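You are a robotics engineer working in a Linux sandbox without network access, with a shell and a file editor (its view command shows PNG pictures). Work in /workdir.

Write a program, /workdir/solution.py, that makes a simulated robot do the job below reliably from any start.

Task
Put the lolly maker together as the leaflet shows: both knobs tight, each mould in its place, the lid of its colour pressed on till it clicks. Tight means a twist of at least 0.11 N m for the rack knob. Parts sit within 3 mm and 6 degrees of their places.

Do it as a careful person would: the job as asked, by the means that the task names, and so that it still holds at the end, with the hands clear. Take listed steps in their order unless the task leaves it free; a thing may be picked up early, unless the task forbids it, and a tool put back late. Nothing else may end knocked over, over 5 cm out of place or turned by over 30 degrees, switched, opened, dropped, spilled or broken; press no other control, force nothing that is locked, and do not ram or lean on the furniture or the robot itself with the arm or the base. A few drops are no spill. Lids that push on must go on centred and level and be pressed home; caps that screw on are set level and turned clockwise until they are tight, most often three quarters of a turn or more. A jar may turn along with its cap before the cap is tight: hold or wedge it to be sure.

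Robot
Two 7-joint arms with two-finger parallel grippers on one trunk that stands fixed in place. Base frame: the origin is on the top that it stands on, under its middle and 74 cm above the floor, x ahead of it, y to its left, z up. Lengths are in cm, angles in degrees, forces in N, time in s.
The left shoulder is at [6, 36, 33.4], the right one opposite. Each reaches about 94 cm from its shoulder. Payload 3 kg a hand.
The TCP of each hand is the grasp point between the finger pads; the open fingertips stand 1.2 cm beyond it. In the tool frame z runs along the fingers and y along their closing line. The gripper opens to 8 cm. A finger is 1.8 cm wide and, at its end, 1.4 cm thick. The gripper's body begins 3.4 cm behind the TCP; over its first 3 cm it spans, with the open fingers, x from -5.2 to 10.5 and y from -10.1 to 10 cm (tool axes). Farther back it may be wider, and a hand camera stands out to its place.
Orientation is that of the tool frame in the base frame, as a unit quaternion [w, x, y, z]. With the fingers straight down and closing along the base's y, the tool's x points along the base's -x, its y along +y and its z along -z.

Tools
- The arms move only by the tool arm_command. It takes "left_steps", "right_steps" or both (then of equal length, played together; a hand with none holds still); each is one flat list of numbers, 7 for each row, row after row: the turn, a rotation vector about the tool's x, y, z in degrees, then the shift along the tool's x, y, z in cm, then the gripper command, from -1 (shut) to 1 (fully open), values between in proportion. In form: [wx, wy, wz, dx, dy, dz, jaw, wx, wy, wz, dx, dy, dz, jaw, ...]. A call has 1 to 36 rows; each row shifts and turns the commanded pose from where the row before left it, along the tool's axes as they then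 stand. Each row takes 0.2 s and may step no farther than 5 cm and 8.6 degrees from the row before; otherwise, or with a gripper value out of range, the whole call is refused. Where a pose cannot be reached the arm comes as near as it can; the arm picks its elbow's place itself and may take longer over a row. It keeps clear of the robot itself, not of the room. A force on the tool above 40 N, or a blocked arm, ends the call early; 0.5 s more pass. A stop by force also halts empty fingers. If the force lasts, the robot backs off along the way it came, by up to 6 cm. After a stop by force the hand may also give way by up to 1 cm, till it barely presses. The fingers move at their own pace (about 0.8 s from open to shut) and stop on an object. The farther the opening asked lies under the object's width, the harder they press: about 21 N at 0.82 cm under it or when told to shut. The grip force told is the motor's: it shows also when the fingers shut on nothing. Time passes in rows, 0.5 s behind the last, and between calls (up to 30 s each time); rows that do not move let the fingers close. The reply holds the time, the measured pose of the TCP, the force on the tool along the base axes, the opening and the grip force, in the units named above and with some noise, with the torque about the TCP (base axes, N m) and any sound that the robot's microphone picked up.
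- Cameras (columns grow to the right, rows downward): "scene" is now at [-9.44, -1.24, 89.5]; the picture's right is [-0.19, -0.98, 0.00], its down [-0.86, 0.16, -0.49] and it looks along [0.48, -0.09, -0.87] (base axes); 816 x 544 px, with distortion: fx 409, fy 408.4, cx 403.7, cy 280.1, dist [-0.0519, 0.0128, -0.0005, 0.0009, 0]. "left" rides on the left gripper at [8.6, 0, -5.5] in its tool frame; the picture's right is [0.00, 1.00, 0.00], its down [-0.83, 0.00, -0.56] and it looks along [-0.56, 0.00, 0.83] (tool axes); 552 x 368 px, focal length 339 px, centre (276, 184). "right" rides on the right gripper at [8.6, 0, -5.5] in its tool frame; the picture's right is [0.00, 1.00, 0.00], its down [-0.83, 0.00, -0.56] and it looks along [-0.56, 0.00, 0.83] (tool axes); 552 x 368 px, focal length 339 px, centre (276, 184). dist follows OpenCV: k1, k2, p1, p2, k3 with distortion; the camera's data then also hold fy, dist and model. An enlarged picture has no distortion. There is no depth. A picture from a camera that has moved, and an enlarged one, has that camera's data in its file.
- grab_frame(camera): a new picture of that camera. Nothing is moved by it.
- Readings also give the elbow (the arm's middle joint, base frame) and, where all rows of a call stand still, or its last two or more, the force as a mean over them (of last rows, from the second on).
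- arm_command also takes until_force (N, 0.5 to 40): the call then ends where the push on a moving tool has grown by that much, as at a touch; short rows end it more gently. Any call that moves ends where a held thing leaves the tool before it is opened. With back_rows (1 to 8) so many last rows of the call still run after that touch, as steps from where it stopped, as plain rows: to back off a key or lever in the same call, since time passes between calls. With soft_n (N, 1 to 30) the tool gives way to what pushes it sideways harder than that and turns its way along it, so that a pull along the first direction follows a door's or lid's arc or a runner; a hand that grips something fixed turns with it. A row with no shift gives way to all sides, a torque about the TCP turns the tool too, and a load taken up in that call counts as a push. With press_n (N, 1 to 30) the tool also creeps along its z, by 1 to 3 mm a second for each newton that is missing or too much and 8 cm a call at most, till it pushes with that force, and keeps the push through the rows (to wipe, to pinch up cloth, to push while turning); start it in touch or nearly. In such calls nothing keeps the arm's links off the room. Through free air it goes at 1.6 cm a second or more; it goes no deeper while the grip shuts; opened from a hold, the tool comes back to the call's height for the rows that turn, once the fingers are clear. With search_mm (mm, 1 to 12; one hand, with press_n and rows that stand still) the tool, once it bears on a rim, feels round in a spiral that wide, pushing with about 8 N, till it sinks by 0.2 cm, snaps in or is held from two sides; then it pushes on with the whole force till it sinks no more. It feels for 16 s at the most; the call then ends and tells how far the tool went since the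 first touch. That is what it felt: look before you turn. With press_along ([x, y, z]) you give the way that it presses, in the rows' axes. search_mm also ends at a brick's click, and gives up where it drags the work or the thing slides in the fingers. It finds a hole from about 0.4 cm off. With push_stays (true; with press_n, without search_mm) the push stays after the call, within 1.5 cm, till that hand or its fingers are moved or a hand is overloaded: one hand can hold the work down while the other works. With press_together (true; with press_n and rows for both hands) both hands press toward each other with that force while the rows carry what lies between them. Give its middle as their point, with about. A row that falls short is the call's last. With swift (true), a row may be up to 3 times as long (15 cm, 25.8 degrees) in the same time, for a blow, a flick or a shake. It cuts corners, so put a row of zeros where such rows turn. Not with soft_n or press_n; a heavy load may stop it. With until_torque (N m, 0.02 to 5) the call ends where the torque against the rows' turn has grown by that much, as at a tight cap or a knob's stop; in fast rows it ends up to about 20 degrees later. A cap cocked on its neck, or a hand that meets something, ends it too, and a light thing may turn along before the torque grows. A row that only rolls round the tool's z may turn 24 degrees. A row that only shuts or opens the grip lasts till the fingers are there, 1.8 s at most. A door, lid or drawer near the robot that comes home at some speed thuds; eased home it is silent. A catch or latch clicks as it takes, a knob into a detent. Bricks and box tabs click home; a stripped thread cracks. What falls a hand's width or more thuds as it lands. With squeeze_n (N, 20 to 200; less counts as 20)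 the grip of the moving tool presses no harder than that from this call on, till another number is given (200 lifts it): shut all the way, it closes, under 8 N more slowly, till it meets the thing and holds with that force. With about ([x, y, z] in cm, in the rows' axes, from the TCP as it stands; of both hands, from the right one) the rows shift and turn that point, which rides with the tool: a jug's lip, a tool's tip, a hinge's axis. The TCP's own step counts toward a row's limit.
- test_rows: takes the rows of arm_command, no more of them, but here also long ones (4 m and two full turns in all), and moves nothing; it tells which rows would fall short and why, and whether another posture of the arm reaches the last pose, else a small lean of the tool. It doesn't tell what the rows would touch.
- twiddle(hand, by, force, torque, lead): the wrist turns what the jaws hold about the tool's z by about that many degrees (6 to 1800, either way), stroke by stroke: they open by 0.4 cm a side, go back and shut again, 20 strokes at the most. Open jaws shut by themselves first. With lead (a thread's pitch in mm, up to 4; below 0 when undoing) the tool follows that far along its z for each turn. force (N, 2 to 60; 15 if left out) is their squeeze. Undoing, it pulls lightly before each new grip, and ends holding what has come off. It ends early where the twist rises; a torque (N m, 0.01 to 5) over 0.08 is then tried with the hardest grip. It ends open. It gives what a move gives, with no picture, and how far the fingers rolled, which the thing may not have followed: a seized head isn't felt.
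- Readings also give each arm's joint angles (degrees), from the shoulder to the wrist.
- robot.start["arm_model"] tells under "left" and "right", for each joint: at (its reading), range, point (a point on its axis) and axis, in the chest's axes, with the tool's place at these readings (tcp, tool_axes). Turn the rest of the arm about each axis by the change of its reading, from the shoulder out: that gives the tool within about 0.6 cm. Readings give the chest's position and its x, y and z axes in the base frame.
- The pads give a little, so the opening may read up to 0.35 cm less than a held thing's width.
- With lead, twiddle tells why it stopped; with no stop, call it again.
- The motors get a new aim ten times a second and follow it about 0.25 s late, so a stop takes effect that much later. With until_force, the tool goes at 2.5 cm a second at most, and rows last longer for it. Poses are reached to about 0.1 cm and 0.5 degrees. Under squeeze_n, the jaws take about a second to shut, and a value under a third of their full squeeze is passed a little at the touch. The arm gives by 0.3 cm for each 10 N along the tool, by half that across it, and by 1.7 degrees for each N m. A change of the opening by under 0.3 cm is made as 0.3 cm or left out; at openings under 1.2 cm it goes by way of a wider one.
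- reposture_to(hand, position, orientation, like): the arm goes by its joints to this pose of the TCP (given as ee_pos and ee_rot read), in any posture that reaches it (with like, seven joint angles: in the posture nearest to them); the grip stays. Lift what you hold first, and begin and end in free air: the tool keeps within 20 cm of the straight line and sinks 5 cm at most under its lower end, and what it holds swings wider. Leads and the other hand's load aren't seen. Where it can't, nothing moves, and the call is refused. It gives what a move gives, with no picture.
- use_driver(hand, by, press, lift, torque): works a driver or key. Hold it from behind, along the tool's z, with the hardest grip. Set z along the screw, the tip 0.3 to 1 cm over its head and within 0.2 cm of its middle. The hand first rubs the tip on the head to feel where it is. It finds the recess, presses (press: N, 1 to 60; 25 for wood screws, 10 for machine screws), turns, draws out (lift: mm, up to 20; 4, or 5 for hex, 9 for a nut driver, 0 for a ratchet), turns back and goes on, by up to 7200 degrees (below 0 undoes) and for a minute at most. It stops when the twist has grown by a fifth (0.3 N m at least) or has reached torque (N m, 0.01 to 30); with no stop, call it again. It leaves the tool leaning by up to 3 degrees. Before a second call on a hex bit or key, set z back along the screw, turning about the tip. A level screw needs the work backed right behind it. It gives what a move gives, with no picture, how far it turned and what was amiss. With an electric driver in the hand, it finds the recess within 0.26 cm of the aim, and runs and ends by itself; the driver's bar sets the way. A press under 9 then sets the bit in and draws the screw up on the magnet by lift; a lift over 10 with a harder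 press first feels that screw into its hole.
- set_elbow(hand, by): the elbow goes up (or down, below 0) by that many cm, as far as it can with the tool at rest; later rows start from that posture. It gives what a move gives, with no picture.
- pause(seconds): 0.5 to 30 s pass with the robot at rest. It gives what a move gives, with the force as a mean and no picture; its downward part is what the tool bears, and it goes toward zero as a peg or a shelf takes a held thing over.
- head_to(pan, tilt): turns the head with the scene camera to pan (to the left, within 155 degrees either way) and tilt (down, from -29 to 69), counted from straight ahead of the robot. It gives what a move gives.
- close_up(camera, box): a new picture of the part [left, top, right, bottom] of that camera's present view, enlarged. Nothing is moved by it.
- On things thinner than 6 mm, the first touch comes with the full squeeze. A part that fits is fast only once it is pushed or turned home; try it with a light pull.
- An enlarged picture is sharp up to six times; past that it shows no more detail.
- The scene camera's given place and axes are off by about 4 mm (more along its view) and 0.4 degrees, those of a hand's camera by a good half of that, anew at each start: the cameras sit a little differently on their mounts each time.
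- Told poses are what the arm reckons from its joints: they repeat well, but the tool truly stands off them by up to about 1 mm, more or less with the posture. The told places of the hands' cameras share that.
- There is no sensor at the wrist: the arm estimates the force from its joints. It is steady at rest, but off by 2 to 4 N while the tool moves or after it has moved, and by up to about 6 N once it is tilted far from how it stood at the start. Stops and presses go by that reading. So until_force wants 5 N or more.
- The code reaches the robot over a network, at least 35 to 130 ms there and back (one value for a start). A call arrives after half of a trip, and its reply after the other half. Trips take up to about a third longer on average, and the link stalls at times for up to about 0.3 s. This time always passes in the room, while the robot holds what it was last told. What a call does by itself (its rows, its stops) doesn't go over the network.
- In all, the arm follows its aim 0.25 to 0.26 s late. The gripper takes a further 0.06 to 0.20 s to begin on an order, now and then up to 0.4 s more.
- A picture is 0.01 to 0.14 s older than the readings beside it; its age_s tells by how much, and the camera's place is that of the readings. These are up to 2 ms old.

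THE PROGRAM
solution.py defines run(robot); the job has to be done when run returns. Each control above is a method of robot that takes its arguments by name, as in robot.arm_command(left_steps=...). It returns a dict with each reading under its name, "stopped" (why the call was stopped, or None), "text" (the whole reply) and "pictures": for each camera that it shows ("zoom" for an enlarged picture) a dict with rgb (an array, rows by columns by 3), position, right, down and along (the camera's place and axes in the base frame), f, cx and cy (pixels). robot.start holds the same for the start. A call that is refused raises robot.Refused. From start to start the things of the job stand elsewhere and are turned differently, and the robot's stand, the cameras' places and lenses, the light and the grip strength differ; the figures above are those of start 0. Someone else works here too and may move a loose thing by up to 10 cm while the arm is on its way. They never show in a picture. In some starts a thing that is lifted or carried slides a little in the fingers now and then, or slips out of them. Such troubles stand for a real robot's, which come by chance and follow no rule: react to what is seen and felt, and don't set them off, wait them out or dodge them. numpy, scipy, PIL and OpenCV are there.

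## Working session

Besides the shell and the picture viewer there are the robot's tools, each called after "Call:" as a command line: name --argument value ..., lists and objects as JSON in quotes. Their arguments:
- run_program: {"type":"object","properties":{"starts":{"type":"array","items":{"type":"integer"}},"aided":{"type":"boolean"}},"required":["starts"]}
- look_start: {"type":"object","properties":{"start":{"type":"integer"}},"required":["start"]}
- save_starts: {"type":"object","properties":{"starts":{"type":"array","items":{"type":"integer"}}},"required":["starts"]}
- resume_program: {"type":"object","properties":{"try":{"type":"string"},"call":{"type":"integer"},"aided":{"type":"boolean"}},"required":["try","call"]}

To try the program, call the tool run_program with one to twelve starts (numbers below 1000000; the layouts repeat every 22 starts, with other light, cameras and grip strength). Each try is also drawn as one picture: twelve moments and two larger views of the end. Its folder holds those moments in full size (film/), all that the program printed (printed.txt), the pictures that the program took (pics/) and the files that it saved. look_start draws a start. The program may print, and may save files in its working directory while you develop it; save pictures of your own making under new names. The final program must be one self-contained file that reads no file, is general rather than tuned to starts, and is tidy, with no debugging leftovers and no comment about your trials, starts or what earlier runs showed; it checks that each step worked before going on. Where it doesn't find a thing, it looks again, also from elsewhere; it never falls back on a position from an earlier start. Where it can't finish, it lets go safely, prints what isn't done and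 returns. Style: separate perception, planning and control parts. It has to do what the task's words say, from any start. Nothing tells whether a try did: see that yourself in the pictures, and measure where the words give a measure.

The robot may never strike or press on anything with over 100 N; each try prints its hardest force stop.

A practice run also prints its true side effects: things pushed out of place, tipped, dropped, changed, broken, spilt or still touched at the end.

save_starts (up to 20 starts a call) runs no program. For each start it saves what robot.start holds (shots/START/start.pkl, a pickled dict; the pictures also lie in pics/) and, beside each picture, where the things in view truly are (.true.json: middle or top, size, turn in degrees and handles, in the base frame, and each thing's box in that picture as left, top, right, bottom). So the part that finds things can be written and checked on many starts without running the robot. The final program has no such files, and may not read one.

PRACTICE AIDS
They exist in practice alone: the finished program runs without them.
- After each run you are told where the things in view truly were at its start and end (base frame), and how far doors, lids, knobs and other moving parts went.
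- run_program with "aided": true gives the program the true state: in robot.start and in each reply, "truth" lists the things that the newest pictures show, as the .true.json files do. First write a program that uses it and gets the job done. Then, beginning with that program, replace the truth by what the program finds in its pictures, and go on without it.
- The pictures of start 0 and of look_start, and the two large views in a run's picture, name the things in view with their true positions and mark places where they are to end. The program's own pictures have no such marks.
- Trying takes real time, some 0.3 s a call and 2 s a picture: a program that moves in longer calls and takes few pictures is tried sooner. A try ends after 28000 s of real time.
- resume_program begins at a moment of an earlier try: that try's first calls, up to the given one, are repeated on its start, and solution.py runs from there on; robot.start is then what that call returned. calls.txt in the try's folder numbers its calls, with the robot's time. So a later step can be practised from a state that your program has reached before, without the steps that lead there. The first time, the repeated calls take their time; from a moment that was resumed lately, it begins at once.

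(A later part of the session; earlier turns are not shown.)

```bash
cd /workdir && cat src/30_control.py src/32_motion.py src/35_eyes.py src/40_scout.py
```

```text
# ======================================================================
# Control
# ======================================================================

def other_hand(hand):
    return HANDS[1 - HANDS.index(hand)]


class Arms:
    """Moves the two arms and keeps their latest readings."""

    def __init__(self, robot):
        self.robot, self.reply = robot, robot.start
        chest = vec(*robot.start["chest position"])
        self.chains = {hand: Chain(robot.start["arm_model"][hand], chest) for hand in HANDS}
        self.clicks = 0
        self.jaw = {hand: self.gap(hand) / 4 - 1 for hand in HANDS}

    def pose(self, hand):
        w, x, y, z = self.reply[f"{hand}_ee_rot"]
        return Pose(self.reply[f"{hand}_ee_pos"], Rotation.from_quat((x, y, z, w)).as_matrix())

    def joints(self, hand):
        return vec(*self.reply[f"{hand}_joint angles"])

    def gap(self, hand):
        return self.reply[f"{hand}_finger_gap"]

    def force(self, hand):
        return vec(*self.reply[f"{hand}_contact_force"])

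    def call(self, name, **arguments):
        """Runs one control and returns why it stopped early, if it did."""
        try:
            reply = getattr(self.robot, name)(**arguments)
        except self.robot.Refused as refusal:
            raise Trouble(f"{name} was refused: {refusal}") from None
        self.reply = reply
        self.clicks += any(sound in str(reply.get("heard")) for sound in ("snap", "click"))
        _T[0] = reply["t"]; _extra = {k: v for k, v in reply.items() if k not in self.robot.start and not any(w in k for w in ("joints allow", "truth", "mean", "stopped"))}  #DEV
        if reply["stopped"] or _extra: log("   ", name, "STOP" if reply["stopped"] else "", (reply["stopped"] or "").split(";")[0], _extra or "")  #DEV
        return reply["stopped"]

    def rows_to(self, hand, goal, step, start=None, turn_step=6.0):
        """Rows along the straight line from the start, or the present pose, to the goal."""
        start = start or self.pose(hand)
        whole_turn, whole_shift = rotvec(start.R.T @ goal.R), goal.p - start.p
        count = int(max(1, np.ceil(norm(whole_shift) / step), np.ceil(norm(whole_turn) / turn_step)))
        return [[*(whole_turn / count), *(whole_shift / count @ start.R @ turn(whole_turn, k / count)), self.jaw[hand]]
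                for k in range(count)]

    def still_rows(self, hand, count):
        return [[0, 0, 0, 0, 0, 0, self.jaw[hand]]] * count

    def rest(self, hand):
        return self.play(hand, self.still_rows(hand, 1))

    def play(self, hand, rows, **options):
        for first in range(0, len(rows), 36):
            steps = [float(value) for row in rows[first:first + 36] for value in row]
            stopped = self.call("arm_command", **{f"{hand}_steps": steps}, **options)
            if stopped:
                return stopped
        return None

    def move(self, hand, goal, step=2.0, **options):
        return self.play(hand, self.rows_to(hand, goal, step), **options)

    def trace(self, hand, poses, step=2.0):
        legs = itertools.pairwise([self.pose(hand), *poses])
        return self.play(hand, [row for start, goal in legs for row in self.rows_to(hand, goal, step, start)])

    def settle(self, hand, goal, within=0.04, degrees=0.2):
        """Trims the pose with small moves until it is the goal."""
        for _ in range(4):
            pose = self.pose(hand)
            if norm(goal.p - pose.p) < within and norm(rotvec(pose.R.T @ goal.R)) < degrees:
                break
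            self.play(hand, self.rows_to(hand, goal, 1.0) + self.still_rows(hand, 1))

    def falls_short(self, hand, goal):
        """Why the robot could not move straight to the goal, or None."""
        steps = [float(value) for row in self.rows_to(hand, goal, 2.0)[:36] for value in row]
        return self.robot.test_rows(**{f"{hand}_steps": steps}).get(f"{hand} hand would fall short")

    def set_gap(self, hand, gap):
        self.jaw[hand] = float(np.clip(gap / 4 - 1, -1, 1))
        self.rest(hand)

    def take_posture(self, hand, q):
        """Goes by the joints, in pieces short enough to keep to the straight way between two postures."""
        chain, start = self.chains[hand], self.joints(hand)
        pieces = int(np.max(np.abs(q - start) / (35, 30, 45, 35, 60, 45, 120))) + 1
        for before, via in itertools.pairwise(np.linspace(start, q, pieces + 1)):
            pose = chain.pose(via)
            x, y, z, w = Rotation.from_matrix(pose.R).as_quat().tolist()
            try:
                stopped = self.call("reposture_to", hand=hand, position=pose.p.tolist(), orientation=[w, x, y, z],
                                    like=via.tolist())
            except Trouble:
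                log("    reposture refused", self.joints(hand), via, str(__import__("sys").exc_info()[1])[-110:])  #DEV
                stopped = self.trace(hand, [chain.pose(step) for step in np.linspace(before, via, 4)[1:]])
            if np.abs(self.joints(hand) - via).max() > 15: log("    posture differs", via, self.joints(hand))  #DEV
            if stopped:
                return stopped
        return None


class Motion:
    """Takes the arms round the things on the table."""

    PARKED = vec(-30, -15, 0, 105, 0, 88, -20)

    def __init__(self, arms, world):
        self.arms, self.world = arms, world

    def space(self, hand, other_q=None, load=None):
        """The room for one arm, with the other one where it is or at other_q."""
        other, chains, world = other_hand(hand), self.arms.chains, self.world
        other_q = self.arms.joints(other) if other_q is None else other_q
        things = world.others()
        if other in world.held:
            things.append(world.held[other].at(chains[other].pose(other_q) @ world.held[other].pose))
        return Space(chains[hand], solids_of(things), world.ceiling, chains[other], other_q, load or world.held.get(hand))

    def check_grip(self, hand):
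        if hand in self.world.held and self.arms.gap(hand) < EMPTY:
            raise Trouble(f"the {self.world.held.pop(hand)} slipped out of the {hand} hand")

    def go(self, hand, q):
        """Moves one arm to a posture."""
        arms = self.arms
        goal = arms.chains[hand].pose(q)
        for _ in range(3):
            path = self.space(hand).path(arms.joints(hand), q)
            if path is None:
                raise Trouble(f"the {hand} arm finds no way")
            stopped = next(filter(None, (arms.take_posture(hand, via) for via in path)), None)
            self.check_grip(hand)
            if stopped and "force" in stopped:
                raise Trouble(f"the {hand} arm met something on its way")
            pose = arms.pose(hand)
            if norm(pose.p - goal.p) < 0.7 and norm(rotvec(pose.R.T @ goal.R)) < 3:
                return
        raise Trouble(f"the {hand} arm does not arrive")

    def park(self, hand):
        if np.abs(self.arms.joints(hand) - self.PARKED).max() > 8:
            self.go(hand, self.PARKED)

    def go_alone(self, hand, q):
        self.park(other_hand(hand))
        self.go(hand, q)

    def choices(self, hand, poses, costs):
        """The cost and posture of each way to any of the tool poses, the cheapest first, with the other arm parked."""
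        index, q, effort = self.space(hand, self.PARKED).postures(poses, self.arms.joints(hand))
        return sorted(zip(np.take(costs, index) + effort, q), key=lambda choice: choice[0])


class Eyes:
    """Takes the pictures."""

    def __init__(self, arms):
        self.arms = arms
        self.cameras = {name: Camera(name, 0.6 if name == "scene" else 0.25) for name in ("scene", *HANDS)}

    def look(self, name, at=None, width=None):
        """A view from a camera; with at and width, enlarged to show that many cm round that point."""
        robot = self.arms.robot
        if at is None:
            picture = robot.grab_frame(camera=name)["pictures"][name]
        else:
            picture = robot.close_up(camera=name, box=self._box(name, at, width))["pictures"]["zoom"]
        view = View(picture, self.cameras[name])
        mask = self._robot_outline(name)
        view.mask_robot(*mask)
        _keep(view, picture, name, ([(b.pose.p, b.pose.R, b.half) for b in mask[0]], *mask[1:]))  #DEV
        return view

    def _box(self, name, at, width):
        lens = self.arms.robot.start["pictures"][name]
        eye = self.arms.pose(name) @ CAMERA_IN_TOOL if name in HANDS else told_pose(lens)
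        size, point = vec(*lens["rgb"].shape[1::-1]), eye.local(at)
        scale = lens["f"] / max(point[2], 1.0)
        half = size / 2 * np.clip(scale * width / size[0], 1 / 6, 1)
        middle = np.clip(vec(lens["cx"], lens["cy"]) + scale * point[:2], half, size - half)
        return [*map(float, middle - half), *map(float, middle + half)]

    def _robot_outline(self, name):
        """The boxes and balls that cover what a camera may see of the robot."""
        arms, boxes = self.arms, []
        centres, radii = [MAST[1].pose((0, 0, z)) for z in range(0, 80, 4)], [4.5] * 20
        for hand, chain in arms.chains.items():
            shown = chain.link < (4 if hand == name else 7)
            boxes += hand_boxes(arms.pose(hand), arms.gap(hand), body=hand != name)
            centres += list(chain.balls(arms.joints(hand))[0, shown])
            radii += list(chain.radii[shown])
        return boxes, centres, radii


# ======================================================================
# The job: looking round
# ======================================================================

class Scout:
    """Moves the cameras about and keeps the world up to date."""

    def __init__(self, eyes, motion):
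        self.eyes, self.motion, self.arms, self.world = eyes, motion, motion.arms, motion.world
        self.plan = None

    def look_from(self, hand, poses, costs, at=None, width=None):
        """A view from the easiest of the tool poses, as a list that is empty if none can be reached."""
        self.motion.park(other_hand(hand))
        for _, q in self.motion.choices(hand, poses, costs)[:8:3]:
            try:
                self.motion.go(hand, q)
            except Trouble as trouble:
                print(f"Looking from elsewhere: {trouble}.")
                continue
            self.arms.rest(hand)
            return [self.eyes.look(hand, at, width)]
        return []

    def handiest(self, point, distance):
        def cost(hand):
            choices = self.motion.choices(hand, *viewpoints(point, distance, [], solids_of(self.world.standing)))
            return (choices[0][0] if choices else 99) + 200 * (hand in self.world.held)
        return min(HANDS, key=cost)

    def look_round(self, point, distance, count, earlier=(), hand=None):
        """Views of a point from different sides."""
        hand, views = hand or self.handiest(point, distance), []
        for _ in range(count):
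            views += self.look_from(hand, *viewpoints(point, distance, [*earlier, *views], solids_of(self.world.standing)))
        return views

    def look_over(self, spots, distance, count, earlier=()):
        spots = [spot + 2.5 * Z for spot in spots]
        order = sorted(((self.handiest(spot, distance), spot) for spot in spots), key=lambda entry: (entry[0], entry[1][1]))
        return [view for hand, spot in order
                for view in self.look_round(spot, distance, count, views_of(spot, earlier), hand)]

    def overview(self):
        for hand in HANDS:
            self.motion.park(hand)
        return self.eyes.look("scene")

    def get_bearings(self):
        """Finds the table, the leaflet and the stand, calibrates the cameras and reads the leaflet."""
        world = self.world
        _TAG[0] = "wide"  #DEV
        views = [self.overview()]
        world.table = Table(views[0])
        guess = find_large("leaflet", views, world.table)
        if guess:
            views += self.look_round((guess.thing.pose @ LEAFLET_FACE)((0, LEAFLET_SIZE[1] / 2, 0)), 50, 2)
        for spacing in (None, 30):
            if spacing:
                views += self.look_over(world.table.grid(spacing, 8), 52, 1)
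            leaflet = find_large("leaflet", views, world.table)
            stand = leaflet and find_large("stand", views, world.table, [leaflet.thing])
            if stand and stand.good and leaflet.support > 0.35:
                break
        if not stand:
            raise Trouble("the leaflet or the stand is not to be found")
        log("leaflet", leaflet.thing.pose.p, leaflet.thing.pose.yaw, leaflet.support, "stand", stand.thing.pose.p, stand.thing.pose.yaw, stand.support)  #DEV
        world.leaflet, world.stand, world.ceiling = leaflet.thing, stand.thing, CLUTTER_TOP
        _TAG[0] = "cal"  #DEV
        views = self.calibrate("left") + self.calibrate("right")
        _TAG[0] = "leaflet"  #DEV
        self.find_front(views)
        self.read_leaflet()

    def calibrate(self, hand):
        """Learns how a hand's camera sits on its mount, from views of the stand on several sides."""
        world, camera = self.world, self.eyes.cameras[hand]
        for _ in range(3):
            middle, yaw = world.stand.pose.p, world.stand.pose.yaw
            views = []
            for heading, elevation, distance, aside in ((45, 56, 28, 9), (45, 56, 28, -9), (110, 50, 28, 0),
                                                        (200, 80, 36, 0), (290, 54, 27, 0)):
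                poses = [viewing(middle + aside * direction(yaw + 135), yaw + heading + more, elevation, distance + farther)
                         for more in (0, -20, 20) for farther in (0, 4, 8)]
                views += self.look_from(hand, poses, np.arange(len(poses)) * 0.7, middle, 36)
            found = fit(world.stand, views, (3, 3, 0.05, 0.05, 0.05, 40), (1.2, 0.8, 0.5, 0.3, 0.2, 0.12, 0.1), learn=camera)
            log("calibrated", hand, len(views), found.thing.pose.p, found.thing.pose.yaw, found.support, camera.mount.p, rotvec(camera.mount.R))  #DEV
            if found.support > 0.8 and len(views) > 3:
                self.put_stand(found.thing.pose)
                camera.slack = 0.07
                return views
            camera.mount = Pose()
            self.find_stand([self.overview()])
        return views

    def put_stand(self, pose):
        """Notes where the stand is; its front is taken to face much as before."""
        before = self.world.stand.pose.yaw
        self.world.stand = self.world.stand.at(flat_pose(*pose.p[:2], 0, before + (pose.yaw - before + 90) % 180 - 90))

    def check_stand(self, views):
        """Corrects the stand's place from views that show it; False if it is not about where it was."""
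        world = self.world
        held = [world.in_hand(hand, self.arms.pose(hand)) for hand in world.held]
        found = fit(world.stand, views, (0.6, 0.6, 0.02, 0.01, 0.01, 3), around=solids_of(world.loose + held),
                    attached=world.mounted)
        log("  stand", found.thing.pose.p - world.stand.pose.p, found.thing.pose.yaw - world.stand.pose.yaw, "sup", found.support, found.seen)  #DEV
        if found.support > 0.55:
            self.put_stand(found.thing.pose)
        return found.support > 0.55

    def find_stand(self, views):
        """Finds the stand, wherever it has got to."""
        world, has_rack = self.world, any(thing.kind == "rack" for thing in self.world.mounted)
        if not self.check_stand(views_of(world.stand.centre, views)):
            found = find_large("rack" if has_rack else "stand", views, world.table, [world.leaflet], (POST_TOP * has_rack,))
            if found:
                self.put_stand(found.thing.pose)

    def find_front(self, views):
        """Turns the stand's frame so that its front, the side with the blue stripe, faces along -y."""
        world = self.world
        side = stripe_side(world.stand, views)
        for hand, heading in itertools.product(HANDS, (90, 270)):
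            if side:
                break
            middle, yaw = world.stand.pose.p, world.stand.pose.yaw
            views += self.look_from(hand, [viewing(middle, yaw + heading, 38, d) for d in (28, 34, 40)], (0, 1, 2), middle, 28)
            side = stripe_side(world.stand, views)
        if not side:
            side = -np.sign(world.leaflet.pose.R[:, 1] @ world.stand.pose.R[:, 1])
            print("The stand's stripe does not show; its front is taken to face the way the leaflet does.")
        if side > 0:
            world.stand = world.stand.at(world.stand.pose @ flat_pose(0, 0, 0, 180))

    def read_leaflet(self):
        world = self.world
        left, right, bottom, top = PLAN_PANEL
        for hand, distance in itertools.product(HANDS[::-1], (36, 46)):
            panel = (world.leaflet.pose @ LEAFLET_FACE)(((left + right) / 2, (bottom + top) / 2, 0))
            ways = [(aside, elevation) for aside in (0, -25, 25) for elevation in (45, 55, 65)]
            poses = [viewing(panel, world.leaflet.pose.yaw + 90 + aside, elevation, distance) for aside, elevation in ways]
            for view in self.look_from(hand, poses, np.arange(len(ways)) * 0.2):
                found = fit(world.leaflet, [view], (1, 1, 0.02, 0.01, 0.01, 2), (1.2, 0.8, 0.5, 0.3))
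                self.plan = read_plan(self.eyes.look(hand, panel, 24), found.thing)
                log("plan", self.plan, found.support, found.thing.pose.p, found.thing.pose.yaw)  #DEV
                if self.plan:
                    return
        raise Trouble("the leaflet cannot be read")

    def missing(self):
        """How many of the job's things are not accounted for."""
        wanted = {("rack", None): 1, ("knob", None): len(STUDS)}
        wanted.update({(kind, colour): self.plan.count(colour) for kind in ("mould", "lid") for colour in COLOURS})
        return sum(max(number - self.world.count(*key), 0) for key, number in wanted.items())

    def survey(self, doubtful=()):
        """Looks at the doubtful places and wherever something new shows, then on for as long as something is missing."""
        world = self.world
        _TAG[0] = "survey"  #DEV
        views = [view for point in doubtful for view in self.look_round(point, 24, 2)]
        wide = self.overview()
        places = coloured_places(wide, world.table, world.others())
        extent = np.vstack([places, world.stand.centre, *(thing.centre for thing in world.loose)])
        scene = self.eyes.look("scene", (extent.min(0) + extent.max(0)) / 2, 1.1 * norm(np.ptp(extent, axis=0)) + 20)
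        views = [scene] + views + self.look_over(spots_covering(places, 12), 32, 2, views)
        self.take_stock(views)
        for sweep in (False, True, False):
            if self.missing():
                places = np.vstack([coloured_places(view, world.table, world.others()) for view in views])
                spots = spots_covering(unseen_places(views, world.table, world.standing), 13) if sweep else spots_covering(places, 9)[:5]
                log("missing", self.missing(), "sweep", sweep, np.array(spots))  #DEV
                views += self.look_over(spots, 38 if sweep else 26, 1 if sweep else 2, views)
                self.take_stock(views)

    def take_stock(self, views):
        """Renews the world from views of the table; the first view is the scene camera's."""
        world, scene = self.world, self.eyes.cameras["scene"]
        self.find_stand(views)
        if scene.slack > 0.3:
            fit(world.stand, views[:1], (0.03,) * 6, learn=scene)
            scene.slack = 0.25
        self.find_fixtures(views)
        racks = [thing for thing in world.loose if thing.kind == "rack"]
        remembered, world.loose = [thing for thing in world.loose if thing not in racks], []
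        if not world.count("rack"):
            found = find_large("rack", views, world.table, [world.leaflet], (0.0, 1.8, POST_TOP))
            world.loose = [refine(found.thing, views_of(found.thing.centre, views), (), (1, 1, 1, 5, 5, 5)).thing] if found else racks
        world.loose += find_parts(views, world.table, world.others(), remembered)
        for t in world.fixtures + world.loose: log("  stock", t, t.centre, "tilt", t.pose.tilt, "head", heading_of(t.pose.axis) if t.pose.tilt > 10 else t.pose.yaw)  #DEV

    def find_fixtures(self, views):
        """Finds the lids' holders on their tray, and the other tray; those that the views show badly stay as they were."""
        world, fixtures = self.world, []
        for k, kind in enumerate(("holders", "tray")):
            found = find_large(kind, views, world.table, [world.leaflet, *fixtures])
            before = world.fixtures[2 * k:2 * k + 1]
            if found and not (before and (not found.good or norm(found.thing.centre - before[0].centre) < 0.7)):
                before = [found.thing]
            fixtures += [piece for thing in before for piece in (thing, *(other.at(thing.pose) for other in ATTACHED.get(kind, ())))]
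        world.fixtures = fixtures

    def confirm(self, thing, hand, strict):
        """Looks at a loose thing from the hand that is about to take it, and returns it as it is now known."""
        world = self.world
        _TAG[0] = "confirm"  #DEV
        view = self.eyes.look(hand, thing.centre, 34 if thing.kind == "rack" else 18)
        around = solids_of(world.others(thing))
        alone = fit(thing, [view], (0.5, 0.5, 0.5, 5, 5, 5), around=around)
        shift = norm(np.cross(alone.thing.centre - thing.centre, unit(thing.centre - view.pose.p)))
        log("  confirm", thing, thing.centre, "shift", shift, "sup", alone.support, alone.seen, "share", explained(thing, [view], [evidence(view, thing.colour)])[1])  #DEV
        if is_gone(alone.thing, [view]) or (strict and alone.seen > 0.25 and (shift > 0.6 or alone.support < 0.45)):
            raise Trouble(f"the {thing} is not where it was")
        found = refine(thing, [view, *thing.views[:3]], around, (0.5, 0.5, 0.5, 8, 8, 8))
        log("     joint", found.thing.centre, "tilt", found.thing.pose.tilt, "sup", found.support)  #DEV
        if found.support < 0.3:
            return thing
        world.loose[world.loose.index(thing)] = found.thing
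        return found.thing

    def check_held(self, hand, views):
        """Corrects how the thing lies in the hand: between the pads it can slide and swing, but not go sideways."""
        world, tool = self.world, self.arms.pose(hand)
        thing, around = world.in_hand(hand, tool), solids_of(world.others())
        freedom = (0.15, 0.02, 0.3, 0.3, 1, 0.3) if thing.kind == "knob" else (0.5, 0.04, 0.5, 0.7, 10, 0.7)
        fits = []
        for slide, swung in ((0, 0), (0.6, 0), (0, 18), (0, -18), (0.4, 40), (0.4, -40)):
            start = tool.shifted(-slide * Z) @ Pose(R=turn(Y, swung)) @ world.held[hand].pose
            fits.append(fit(thing.at(start), views, freedom, (0.6, 0.4, 0.25, 0.15, 0.1), around, axes=tool.R))
            if fits[-1].support > 0.75 or fits[0].seen < 0.08:
                break
        found = max(fits, key=lambda f: f.support - 0.15 * (f is not fits[0]))
        log("  held", tool.local(found.thing.centre) - tool.local(thing.centre), rotvec(tool.R.T @ found.thing.pose.R @ thing.pose.R.T @ tool.R), "sup", found.support, found.seen, len(fits), "gap", self.arms.gap(hand))  #DEV
        if found.support > 0.4:
            world.held[hand] = thing.at(tool.inverse() @ found.thing.pose)

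    def check_seated(self, thing, hand):
        """Looks at a thing of the stand from a hand above it, and returns how far from its place it is (cm, degrees)."""
        world = self.world
        _TAG[0] = "seated"  #DEV
        view = self.eyes.look(hand)
        self.check_stand([view])
        expected = world.on_stand(thing)
        around = solids_of(world.loose + [world.stand] + [world.on_stand(other) for other in world.mounted if other is not thing])
        freedom = (0.3, 0.3, 1, 3, 3, 3) if thing.kind == "rack" else (0.04, 0.04, 1, 1, 1, 1)
        found = fit(expected, [view], freedom, around=around)
        log("  seated", thing, found.thing.centre - expected.centre, "tilt", found.thing.pose.tilt, "sup", found.support, found.seen)  #DEV
        if is_gone(found.thing, [view]) or (found.seen > 0.2 and found.support < 0.3):
            return np.inf, np.inf
        return norm(found.thing.centre - expected.centre), found.thing.pose.tilt
```

```bash
cd /workdir && cat src/45_handler.py src/50_job.py; cat devhead.py devtail.py build.py m1.py
```

```text
# ======================================================================
# The job: handling the things
# ======================================================================

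# For each kind: how far over its seat it first meets anything, and how far over its seat it may end.
ENTRY = {"rack": STUD_TOP - POST_TOP, "knob": STUD_TOP - RACK_TOP, "mould": RACK_TOP - PLATE_TOP, "lid": 0.7}
SLACK = {"rack": 0.4, "knob": 0.85, "mould": 0.2, "lid": 0.45}
TIGHT = 0.22    # N m


class Handler:
    """Picks things up, passes them on, puts them in their places, screws and presses."""

    def __init__(self, scout, planner):
        self.scout, self.planner = scout, planner
        self.eyes, self.motion, self.arms, self.world = scout.eyes, scout.motion, scout.arms, scout.world
        self.exits = {}    # for each hand that is down among the things, the shift that takes it out again
        self.grips = {}

    def hover(self, reach):
        """Travels to where the straight way to a pose begins, and comes to rest there."""
        self.motion.go(reach.hand, reach.q)
        if reach.hand in self.world.held:
            self.arms.rest(reach.hand)
        else:
            self.arms.set_gap(reach.hand, reach.gap)

    def advance(self, hand, goal, way, step=0.5, force=7.0):
        """Goes straight in to the goal, ready to stop at a touch; returns how far it stopped short."""
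        arms = self.arms
        self.exits.setdefault(hand, (way, arms.pose(hand).p @ way))
        stopped = arms.move(hand, goal, step, until_force=force)
        self.motion.check_grip(hand)
        if not stopped:
            arms.settle(hand, goal, 0.08, 0.5)
        log("  advance", hand, "short", goal.p - arms.pose(hand).p, "force", arms.force(hand))  #DEV
        return norm(goal.p - arms.pose(hand).p)

    def enter(self, hand, goal, way):
        """Brings an empty hand to the goal."""
        self.exits[hand] = way, self.arms.pose(hand).p @ way
        self.arms.move(hand, goal.shifted(way * min(5.0, (self.arms.pose(hand).p - goal.p) @ way)), 1.5)
        if self.advance(hand, goal, way) > 0.4:
            raise Trouble(f"the {hand} hand is stopped on its way in")

    def withdraw(self, hand):
        if hand in self.exits:
            way, level = self.exits.pop(hand)
            pose = self.arms.pose(hand)
            rise = max(level - pose.p @ way, 0.1)
            rows = self.arms.rows_to(hand, pose.shifted(min(rise, 2.0) * way), 0.5)
            rows += self.arms.rows_to(hand, pose.shifted(rise * way), 1.3, pose.shifted(min(rise, 2.0) * way))
            self.arms.play(hand, rows)
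            self.motion.check_grip(hand)

    def let_go(self, hand, gap):
        self.world.held.pop(hand, None)
        self.arms.set_gap(hand, gap)
        self.withdraw(hand)

    def close_on(self, hand, width, name):
        self.arms.set_gap(hand, 0)
        log("  closed", hand, "gap", self.arms.gap(hand), "for", width, "force", self.arms.force(hand))  #DEV
        if not max(width - 0.55, EMPTY) < self.arms.gap(hand) < width + 0.7:
            self.let_go(hand, width + 1.5)
            raise Trouble(f"the {hand} hand has missed the {name}")

    def take(self, thing, reach):
        """Closes on a thing where the reach has it, and notes it as held."""
        hand, grip = reach.hand, reach.grip
        self.enter(hand, reach.tool, reach.way)
        self.close_on(hand, grip.width, thing)
        self.grips[hand] = grip
        self.world.held[hand] = replace(thing, pose=grip.tool.inverse(), views=())

    def pick(self, thing, reach, seat, shunned):
        """Lifts a loose thing and returns the hand that holds it."""
        for tries_left in (2, 1, 0):
            log("pick", thing, thing.centre, "tilt", thing.pose.tilt, reach.hand, reach.grip.use, reach.grip.lean, reach.grip.width, reach.gap, "cost", reach.cost, reach.q)  #DEV
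            self.motion.park(other_hand(reach.hand))
            self.hover(reach)
            site, before = thing.pose.local(reach.tool.p), thing
            thing = self.scout.confirm(before, reach.hand, len(shunned) < 2)
            site = thing.pose(site if thing.kind == "rack" else site * Z) - before.pose(site if thing.kind == "rack" else site * Z)
            turned = norm(rotvec(before.pose.R.T @ thing.pose.R)) if thing.kind == "rack" else angle_between(thing.pose.axis, before.pose.axis)
            if not tries_left or (norm(site) < 0.35 and turned < (1.5 if thing.kind == "rack" else 4)):
                break
            reach = self.planner.pick(thing, seat, shunned)
            if not reach:
                raise Trouble(f"there is no grip on the {thing}")
        self.take(thing, replace(reach, tool=reach.tool.shifted(site)))
        self.world.loose.remove(thing)
        self.withdraw(reach.hand)
        _TAG[0] = "held"  #DEV
        self.scout.check_held(reach.hand, [self.eyes.look(reach.hand)])
        return reach.hand

    def pass_over(self, giver):
        """Passes a thing to the other hand; False if there is no way to."""
        world, arms, taker = self.world, self.arms, other_hand(giver)
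        q = self.planner.meeting(giver)
        if q is None:
            return False
        self.motion.park(taker)
        self.motion.go(giver, q)
        arms.rest(giver)
        _TAG[0] = "pass"  #DEV
        self.scout.check_held(giver, [self.eyes.look(giver)])
        for tries_left in (1, 0):
            reach = self.planner.take_over(giver, arms.joints(giver))
            if not reach:
                return False
            log("pass", arms.pose(giver).p, arms.joints(giver), reach.tool.p, reach.q, reach.cost)  #DEV
            self.hover(reach)
            self.motion.check_grip(giver)
            before = world.in_hand(giver, arms.pose(giver))
            self.scout.check_held(giver, [self.eyes.look(giver), self.eyes.look(taker, before.centre, 18)])
            thing = world.in_hand(giver, arms.pose(giver))
            if not tries_left or angle_between(thing.pose.axis, before.pose.axis) < 6:
                break
        rot = swing(reach.tool.axis, -thing.pose.axis) @ reach.tool.R
        self.take(thing, replace(reach, tool=Pose(thing.pose(reach.grip.tool.p), rot), way=thing.pose.axis))
        tool = arms.pose(giver)
        self.exits[giver] = -tool.axis, 7 - tool.p @ tool.axis
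        self.let_go(giver, arms.gap(giver) + 2.4)
        self.withdraw(taker)
        return True

    def set_down(self, hand):
        """Puts a held thing on a free part of the table and returns the place."""
        arms = self.arms
        reach = self.planner.set_down(hand, self.world.held[hand], self.grips[hand].width)
        if not reach:
            raise Trouble(f"there is no room to put the {self.world.held[hand]} down")
        log("set down", hand, reach.tool.p)  #DEV
        self.motion.park(other_hand(hand))
        self.hover(reach)
        self.advance(hand, reach.tool, Z, force=5.0)
        place = self.world.in_hand(hand, arms.pose(hand)).centre
        self.let_go(hand, reach.gap)
        return place

    def aim(self, hand, seat):
        """Looks, and returns the tool pose that puts the held thing in its seat, turned as it is now."""
        world = self.world
        _TAG[0] = "aim"  #DEV
        view = self.eyes.look(hand)
        self.motion.check_grip(hand)
        self.scout.check_held(hand, [view])
        if not self.scout.check_stand([view]):
            raise Trouble("the stand is not where it was")
        thing, target = world.in_hand(hand, self.arms.pose(hand)), world.stand.pose @ seat
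        if thing.kind == "rack":
            target = target @ flat_pose(0, 0, 0, 180 * (thing.pose.R[:, 0] @ target.R[:, 0] < 0))
        else:
            target = Pose(target.p, swing(thing.pose.axis, Z) @ thing.pose.R)
        return target @ world.held[hand].pose.inverse()

    def place(self, hand, seat):
        """Puts the held thing in its seat and lets go; False if it cannot go there with this grip."""
        world, arms = self.world, self.arms
        for _ in range(3):
            reach = self.planner.place(hand, world.held[hand], seat, self.grips[hand].width)
            if not reach:
                return False
            log("place", hand, reach.tool.p, "tilt", 180 - reach.tool.tilt, reach.gap, "cost", reach.cost, reach.q)  #DEV
            self.motion.park(other_hand(hand))
            self.hover(reach)
            goal = self.aim(hand, seat)
            if norm(goal.p - reach.tool.p) < 0.8 and norm(rotvec(goal.R.T @ reach.tool.R)) < 6:
                break
        thing, clicks = replace(world.held[hand], pose=seat), arms.clicks
        self.lower(hand, seat, goal)
        if thing.kind == "lid":
            self.press(hand, clicks)
        self.let_go(hand, reach.gap)
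        thing.fast = arms.clicks > clicks if thing.kind == "lid" else thing.kind != "knob"
        off, tilt = self.scout.check_seated(thing, hand)
        if off > SLACK[thing.kind] + 0.2 or tilt > 5:
            raise Trouble(f"the {thing} does not sit in its place")
        world.mounted.append(thing)
        return True

    def lower(self, hand, seat, goal):
        """Lowers the held thing into its seat, with a fresh look just over it and another try if it sticks."""
        arms, kind = self.arms, self.world.held[hand].kind
        over = (ENTRY[kind] + 0.7) * Z
        self.exits[hand] = Z, arms.pose(hand).p[2]
        arms.move(hand, Pose((*goal.p[:2], arms.pose(hand).p[2]), goal.R), 1.0)
        for attempt in range(4):
            if self.advance(hand, goal.shifted(over), Z) > 0.5:
                raise Trouble(f"the {kind} meets something over its place")
            goal = self.aim(hand, seat)
            arms.settle(hand, goal.shifted(over))
            if kind != "lid":
                self.advance(hand, goal.shifted(SLACK[kind] * Z), Z, 0.35, 6.0)
            if attempt > 1 and arms.pose(hand).p[2] > goal.p[2] + SLACK[kind] + 0.2:
                arms.play(hand, arms.still_rows(hand, 2), press_n=8, search_mm=4, press_along=(-arms.pose(hand).R[2]).tolist())
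            if kind == "lid" or arms.pose(hand).p[2] < goal.p[2] + SLACK[kind] + 0.2:
                arms.move(hand, Pose((*arms.pose(hand).p[:2], goal.p[2] - 0.1), goal.R), 0.15, until_force=5.0)
                log("  lowered", arms.pose(hand).p - goal.p, "force", arms.force(hand))  #DEV
                if arms.pose(hand).p[2] < goal.p[2] + SLACK[kind]:
                    return
            self.motion.check_grip(hand)
        raise Trouble(f"the {kind} does not go into its place")

    def press(self, hand, clicks):
        """Presses down, ever harder until there has been a click."""
        arms = self.arms
        for force in (12, 20, 30):
            arms.play(hand, arms.still_rows(hand, 6), press_n=force, press_along=(-arms.pose(hand).R[2]).tolist())
            log("  press", force, arms.pose(hand).p, arms.force(hand))  #DEV
            if arms.clicks > clicks:
                return

    def press_home(self, lid):
        """Takes a lid that lies in its mould by the handle and presses it on."""
        at, clicks = lid.pose((0, 0, 2.2)), self.arms.clicks
        reach = cheapest(self.planner.at_stand(hand, at, range(0, 360, 15), 3.4) for hand in HANDS)
        if not reach:
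            raise Trouble(f"there is no way to the {lid}")
        self.motion.park(other_hand(reach.hand))
        self.grasp_stand(reach, at, 1.45, lid)
        self.press(reach.hand, clicks)
        self.let_go(reach.hand, reach.gap)
        off, tilt = self.scout.check_seated(lid, reach.hand)
        lid.fast = self.arms.clicks > clicks or (off < 0.12 and tilt < 3)
        if not lid.fast:
            raise Trouble(f"the {lid} does not click")

    def grasp_stand(self, reach, at, width, name):
        """Closes a hand on a part of the stand."""
        self.hover(reach)
        _TAG[0] = "grasp"  #DEV
        if not self.scout.check_stand([self.eyes.look(reach.hand)]):
            raise Trouble("the stand is not where it was")
        self.enter(reach.hand, Pose(self.world.stand.pose(at), reach.tool.R), Z)
        self.close_on(reach.hand, width, name)

    def screw(self, knob):
        """Screws a knob down until it is tight, while the other hand holds the stand by the far end."""
        world, arms = self.world, self.arms
        at, far = knob.pose((0, 0, KNOB_HEIGHT)), vec(-knob.pose.p[0], 0, POST_TOP + 0.1)
        hand = "left" if world.stand.pose(at)[1] > world.stand.pose(far)[1] else "right"
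        holder = other_hand(hand)
        hold = self.planner.at_stand(holder, far, [180.0 * (far[0] > 0)], 4.2)
        if not hold:
            raise Trouble("the stand cannot be held")
        self.motion.park(hand)
        self.grasp_stand(hold, far, 2.6, "stand")
        reach = self.planner.at_stand(hand, at, range(0, 360, 30), 4.4, arms.joints(holder))
        if not reach:
            raise Trouble("there is no way to the knob")
        log("screw", hand, reach.q, hold.q)  #DEV
        self.grasp_stand(reach, at, 2.62, "knob")
        middle, tight = arms.pose(hand), False
        for _ in range(10):
            stopped = arms.call("twiddle", hand=hand, by=600, lead=1.0, torque=TIGHT)
            tight = "twist" in (stopped or "")
            log("  twiddled", arms.pose(hand).p - middle.p, arms.gap(hand), arms.force(holder), arms.joints(hand)[6])  #DEV
            arms.set_gap(hand, reach.gap)
            if stopped:
                break
            arms.move(hand, Pose((*middle.p[:2], max(arms.pose(hand).p[2], middle.p[2] - 0.1)), middle.R))
        self.withdraw(hand)
        off, _ = self.scout.check_seated(knob, hand)
        self.let_go(holder, hold.gap)
        knob.fast = tight and off < 0.25
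        if not knob.fast:
            raise Trouble("the knob is not down and tight")


# ======================================================================
# The job: the leaflet's steps
# ======================================================================

@dataclass(eq=False)
class Step:
    kind: str
    colour: str
    seat: Pose      # in the stand's frame
    name: str
    failures: int = 0
    shunned: list = field(default_factory=list)    # the tool poses of grips that came to nothing


def leaflet_steps(plan):
    places = [f"{row} {column}" for row in ("back", "front") for column in ("left", "middle", "right")]
    steps = [Step("rack", "blue", Pose((0, 0, POST_TOP)), "the rack")]
    steps += [Step("knob", "blue", Pose((*stud, RACK_TOP)), f"the {side} knob") for stud, side in zip(STUDS, ("left", "right"))]
    for kind, z in (("mould", PLATE_TOP), ("lid", PLATE_TOP + MOULD_HEIGHT)):
        steps += [Step(kind, colour, Pose((*seat, z)), f"the {colour} {kind} at the {place}")
                  for colour, seat, place in zip(plan, SEATS, places)]
    return steps


class Job:
    PATIENCE = 8    # failures allowed in one step

    def __init__(self, robot):
        self.arms, self.world = Arms(robot), World()
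        self.motion = Motion(self.arms, self.world)
        self.scout, self.planner = Scout(Eyes(self.arms), self.motion), Planner(self.motion)
        self.handler = Handler(self.scout, self.planner)
        self.steps, self.doubtful = [], None

    def left_to_do(self):
        seated = [self.world.seated(step.kind, step.seat) for step in self.steps]
        return [step for step, thing in zip(self.steps, seated) if not (thing and thing.fast)]

    def run(self):
        self.scout.get_bearings()
        self.steps = leaflet_steps(self.scout.plan)
        self.scout.survey()
        while self.left_to_do():
            step = self.left_to_do()[0]
            log("STEP", step.name)  #DEV
            try:
                self.work_on(step)
            except Trouble as trouble:
                print(f"Trouble with {step.name}: {trouble}.")
                log("TROUBLE", trouble)  #DEV
                step.failures += 1
                if step.failures > self.PATIENCE:
                    return
                self.recover()

    def work_on(self, step):
        """Takes one step a stage further."""
        world, handler = self.world, self.handler
        seated = world.seated(step.kind, step.seat)
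        if world.held:
            self.deliver(step, next(iter(world.held)))
        elif seated:
            self.doubtful = world.on_stand(seated).centre
            (handler.screw if step.kind == "knob" else handler.press_home)(seated)
        else:
            self.fetch(step)

    def fetch(self, step):
        """Picks up the easiest part for a step, or else something that is in the way of one."""
        world, planner = self.world, self.planner
        things = [thing for thing in world.loose if (thing.kind, thing.colour) == (step.kind, step.colour)]
        choices = [(thing, planner.pick(thing, step.seat, step.shunned), step.seat) for thing in things]
        if not any(reach for _, reach, _ in choices):
            choices = [(other, planner.pick(other, shunned=step.shunned), None) for thing in things for other in world.loose
                       if other is not thing and norm(other.centre - thing.centre) < 14 and planner.pick(thing, ignored=other)]
        choices = [choice for choice in choices if choice[1]]
        self.doubtful = things[0].centre if things else None
        if not choices:
            raise Trouble(f"there is no grip on any {step.kind} for it" if things else f"no {step.kind} for it is to be found")
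        thing, reach, seat = min(choices, key=lambda choice: choice[1].cost - 30 * world.is_on_stand(choice[0]))
        self.doubtful = thing.centre
        try:
            hand = self.handler.pick(thing, reach, seat, step.shunned)
        except Trouble:
            step.shunned.append(reach.tool)
            raise
        self.doubtful = None
        if seat is None:
            self.put_aside(step, hand)

    def deliver(self, step, hand):
        """Brings a held thing to its place, by way of the other hand or of the table if its grip asks for that."""
        handler, held = self.handler, self.world.held[hand]
        use = handler.grips[hand].use if (held.kind, held.colour) == (step.kind, step.colour) else MOVE
        self.doubtful = self.world.stand.pose(step.seat.p)
        if not ((use == PLACE and handler.place(hand, step.seat)) or (use == PASS and handler.pass_over(hand))):
            self.put_aside(step, hand)

    def put_aside(self, step, hand):
        step.failures += 1
        self.scout.survey([self.handler.set_down(hand)])
        if step.failures > self.PATIENCE:
            raise Trouble("the parts have been moved about too often")

    def clear_hands(self):
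        """Takes the hands out from among the things; an empty one opens first."""
        for hand in HANDS:
            try:
                self.motion.check_grip(hand)
                if hand in self.handler.exits and hand not in self.world.held:
                    self.arms.set_gap(hand, max(self.arms.gap(hand) + 1.2, 4 * (self.arms.jaw[hand] + 1)))
                self.handler.withdraw(hand)
            except Trouble as trouble:
                print(f"While clearing the hands: {trouble}.")

    def recover(self):
        self.clear_hands()
        try:
            self.scout.survey([] if self.doubtful is None else [self.doubtful])
        except Trouble as trouble:
            print(f"While looking round: {trouble}.")

    def finish(self):
        """Puts down whatever is still held and takes the hands well clear."""
        self.clear_hands()
        for hand in HANDS:
            try:
                if hand in self.world.held:
                    self.handler.set_down(hand)
                self.motion.park(hand)
            except Trouble as trouble:
                print(f"While finishing: {trouble}.")


def run(robot):
    job = Job(robot)
    _begin(robot, job)  #DEV
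    try:
        job.run()
    except Trouble as trouble:
        print(f"Giving up: {trouble}.")
    job.finish()
    left = [step.name for step in job.left_to_do()] if job.steps else ["the whole job"]
    print(f"Not done: {', '.join(left)}." if left else "The lolly maker is put together.")
import time as _time, pickle as _pickle
_LOG=[None]; _T=[0.0]; _T0=_time.time()
def log(*a):
    import numpy as np
    s=' '.join(str(np.round(x,2).tolist()) if isinstance(x,(np.ndarray,float,np.floating)) else str(x) for x in a)
    if _LOG[0]: _LOG[0].write(f'[{_T[0]:.0f}] {s}\n'); _LOG[0].flush()
    else: print(s)
_N=[0]; _TAG=['']; _TRUTH=[None]
def _keep(view,picture,name,mask):
    import os,cv2
    os.makedirs('k',exist_ok=True); view.n=_N[0]; _N[0]+=1
    p={k:v for k,v in picture.items() if k!='rgb'}
    p.update(cam=name,mask=mask,tag=_TAG[0],t=_T[0],mount=(view.camera.mount.p,view.camera.mount.R),tint=view.camera.tint,png=cv2.imencode('.png',picture['rgb'])[1])
    _pickle.dump(p,open(f'k/{view.n:03d}.pkl','wb'))
_VERB=[0]


def _cmp(T,parts):
    out=[]; used=set()
    for t in T:
        if not any(k in t['name'] for k in ('mould','lid','knob')) or 'rack' in t['name'].split()[-1]: continue
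        c=vec(*t['centre']); k=[p for p in parts if p.kind in t['name'] and (p.colour in t['name'] or p.kind=='knob')]
        p=min(k,key=lambda p:norm(p.centre-c),default=None)
        if p is None or norm(p.centre-c)>.45 or abs(p.pose.tilt-t['tilt'])>6: out.append(f"BAD {t['name']} {np.round(c,1)} T{t['tilt']} got {p and np.round(p.centre,1)} {p and round(p.pose.tilt)}")
        if p is not None and norm(p.centre-c)<3: used.add(p)
    return out+[f'EXTRA {p} {np.round(p.centre,1)} {p.pose.tilt:.0f}' for p in parts if p not in used and p.kind!='rack']


def _begin(robot,job):
    _LOG[0]=open('log.txt','w'); _pickle.dump(robot.start.get('truth'),open('truth.pkl','wb')); _JOB[0]=job
_JOB=[None]
#!/usr/bin/env python3
# build.py [dev-suffix-file | final]
import sys,glob,re
src=''.join(open(f).read() for f in sorted(glob.glob('/workdir/src/*.py')))
if len(sys.argv)>1 and sys.argv[1]=='final':
    src=''.join(l for l in src.splitlines(True) if '#DEV' not in l)
    open('/workdir/solution.py','w').write(src)
else:
    src=open('/workdir/devhead.py').read()+src
    src+=open('/workdir/devtail.py').read(); open('/workdir/core.py','w').write(src)
    if len(sys.argv)>1: open('/workdir/solution.py','w').write(src+open(sys.argv[1]).read())
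import sys,os,core,mock,time,traceback
from core import *
exec(open(sys.argv[1]).read(),core.__dict__)
for n in map(int,sys.argv[2:]):
    S=mock.Sim(n%22,mock.layout(n%22),n,float(os.environ.get('SLIP',0))); d=f'/workdir/mk/{n}'; os.system(f'rm -rf {d}; mkdir -p {d}'); os.chdir(d); core._N[0]=0; t0=time.time()
    S.moves=int(os.environ.get('MOVES',0))
    try: core.run(S)
    except Exception: print(traceback.format_exc()[-900:])
    print(n,'sim',round(S.t),'real',round(time.time()-t0),'clicked',len(S.clicked),'knobs',list(S.spin.values()),flush=True); os.system('grep SIM log.txt | cut -c1-150 | head'); os.chdir('/workdir')
```

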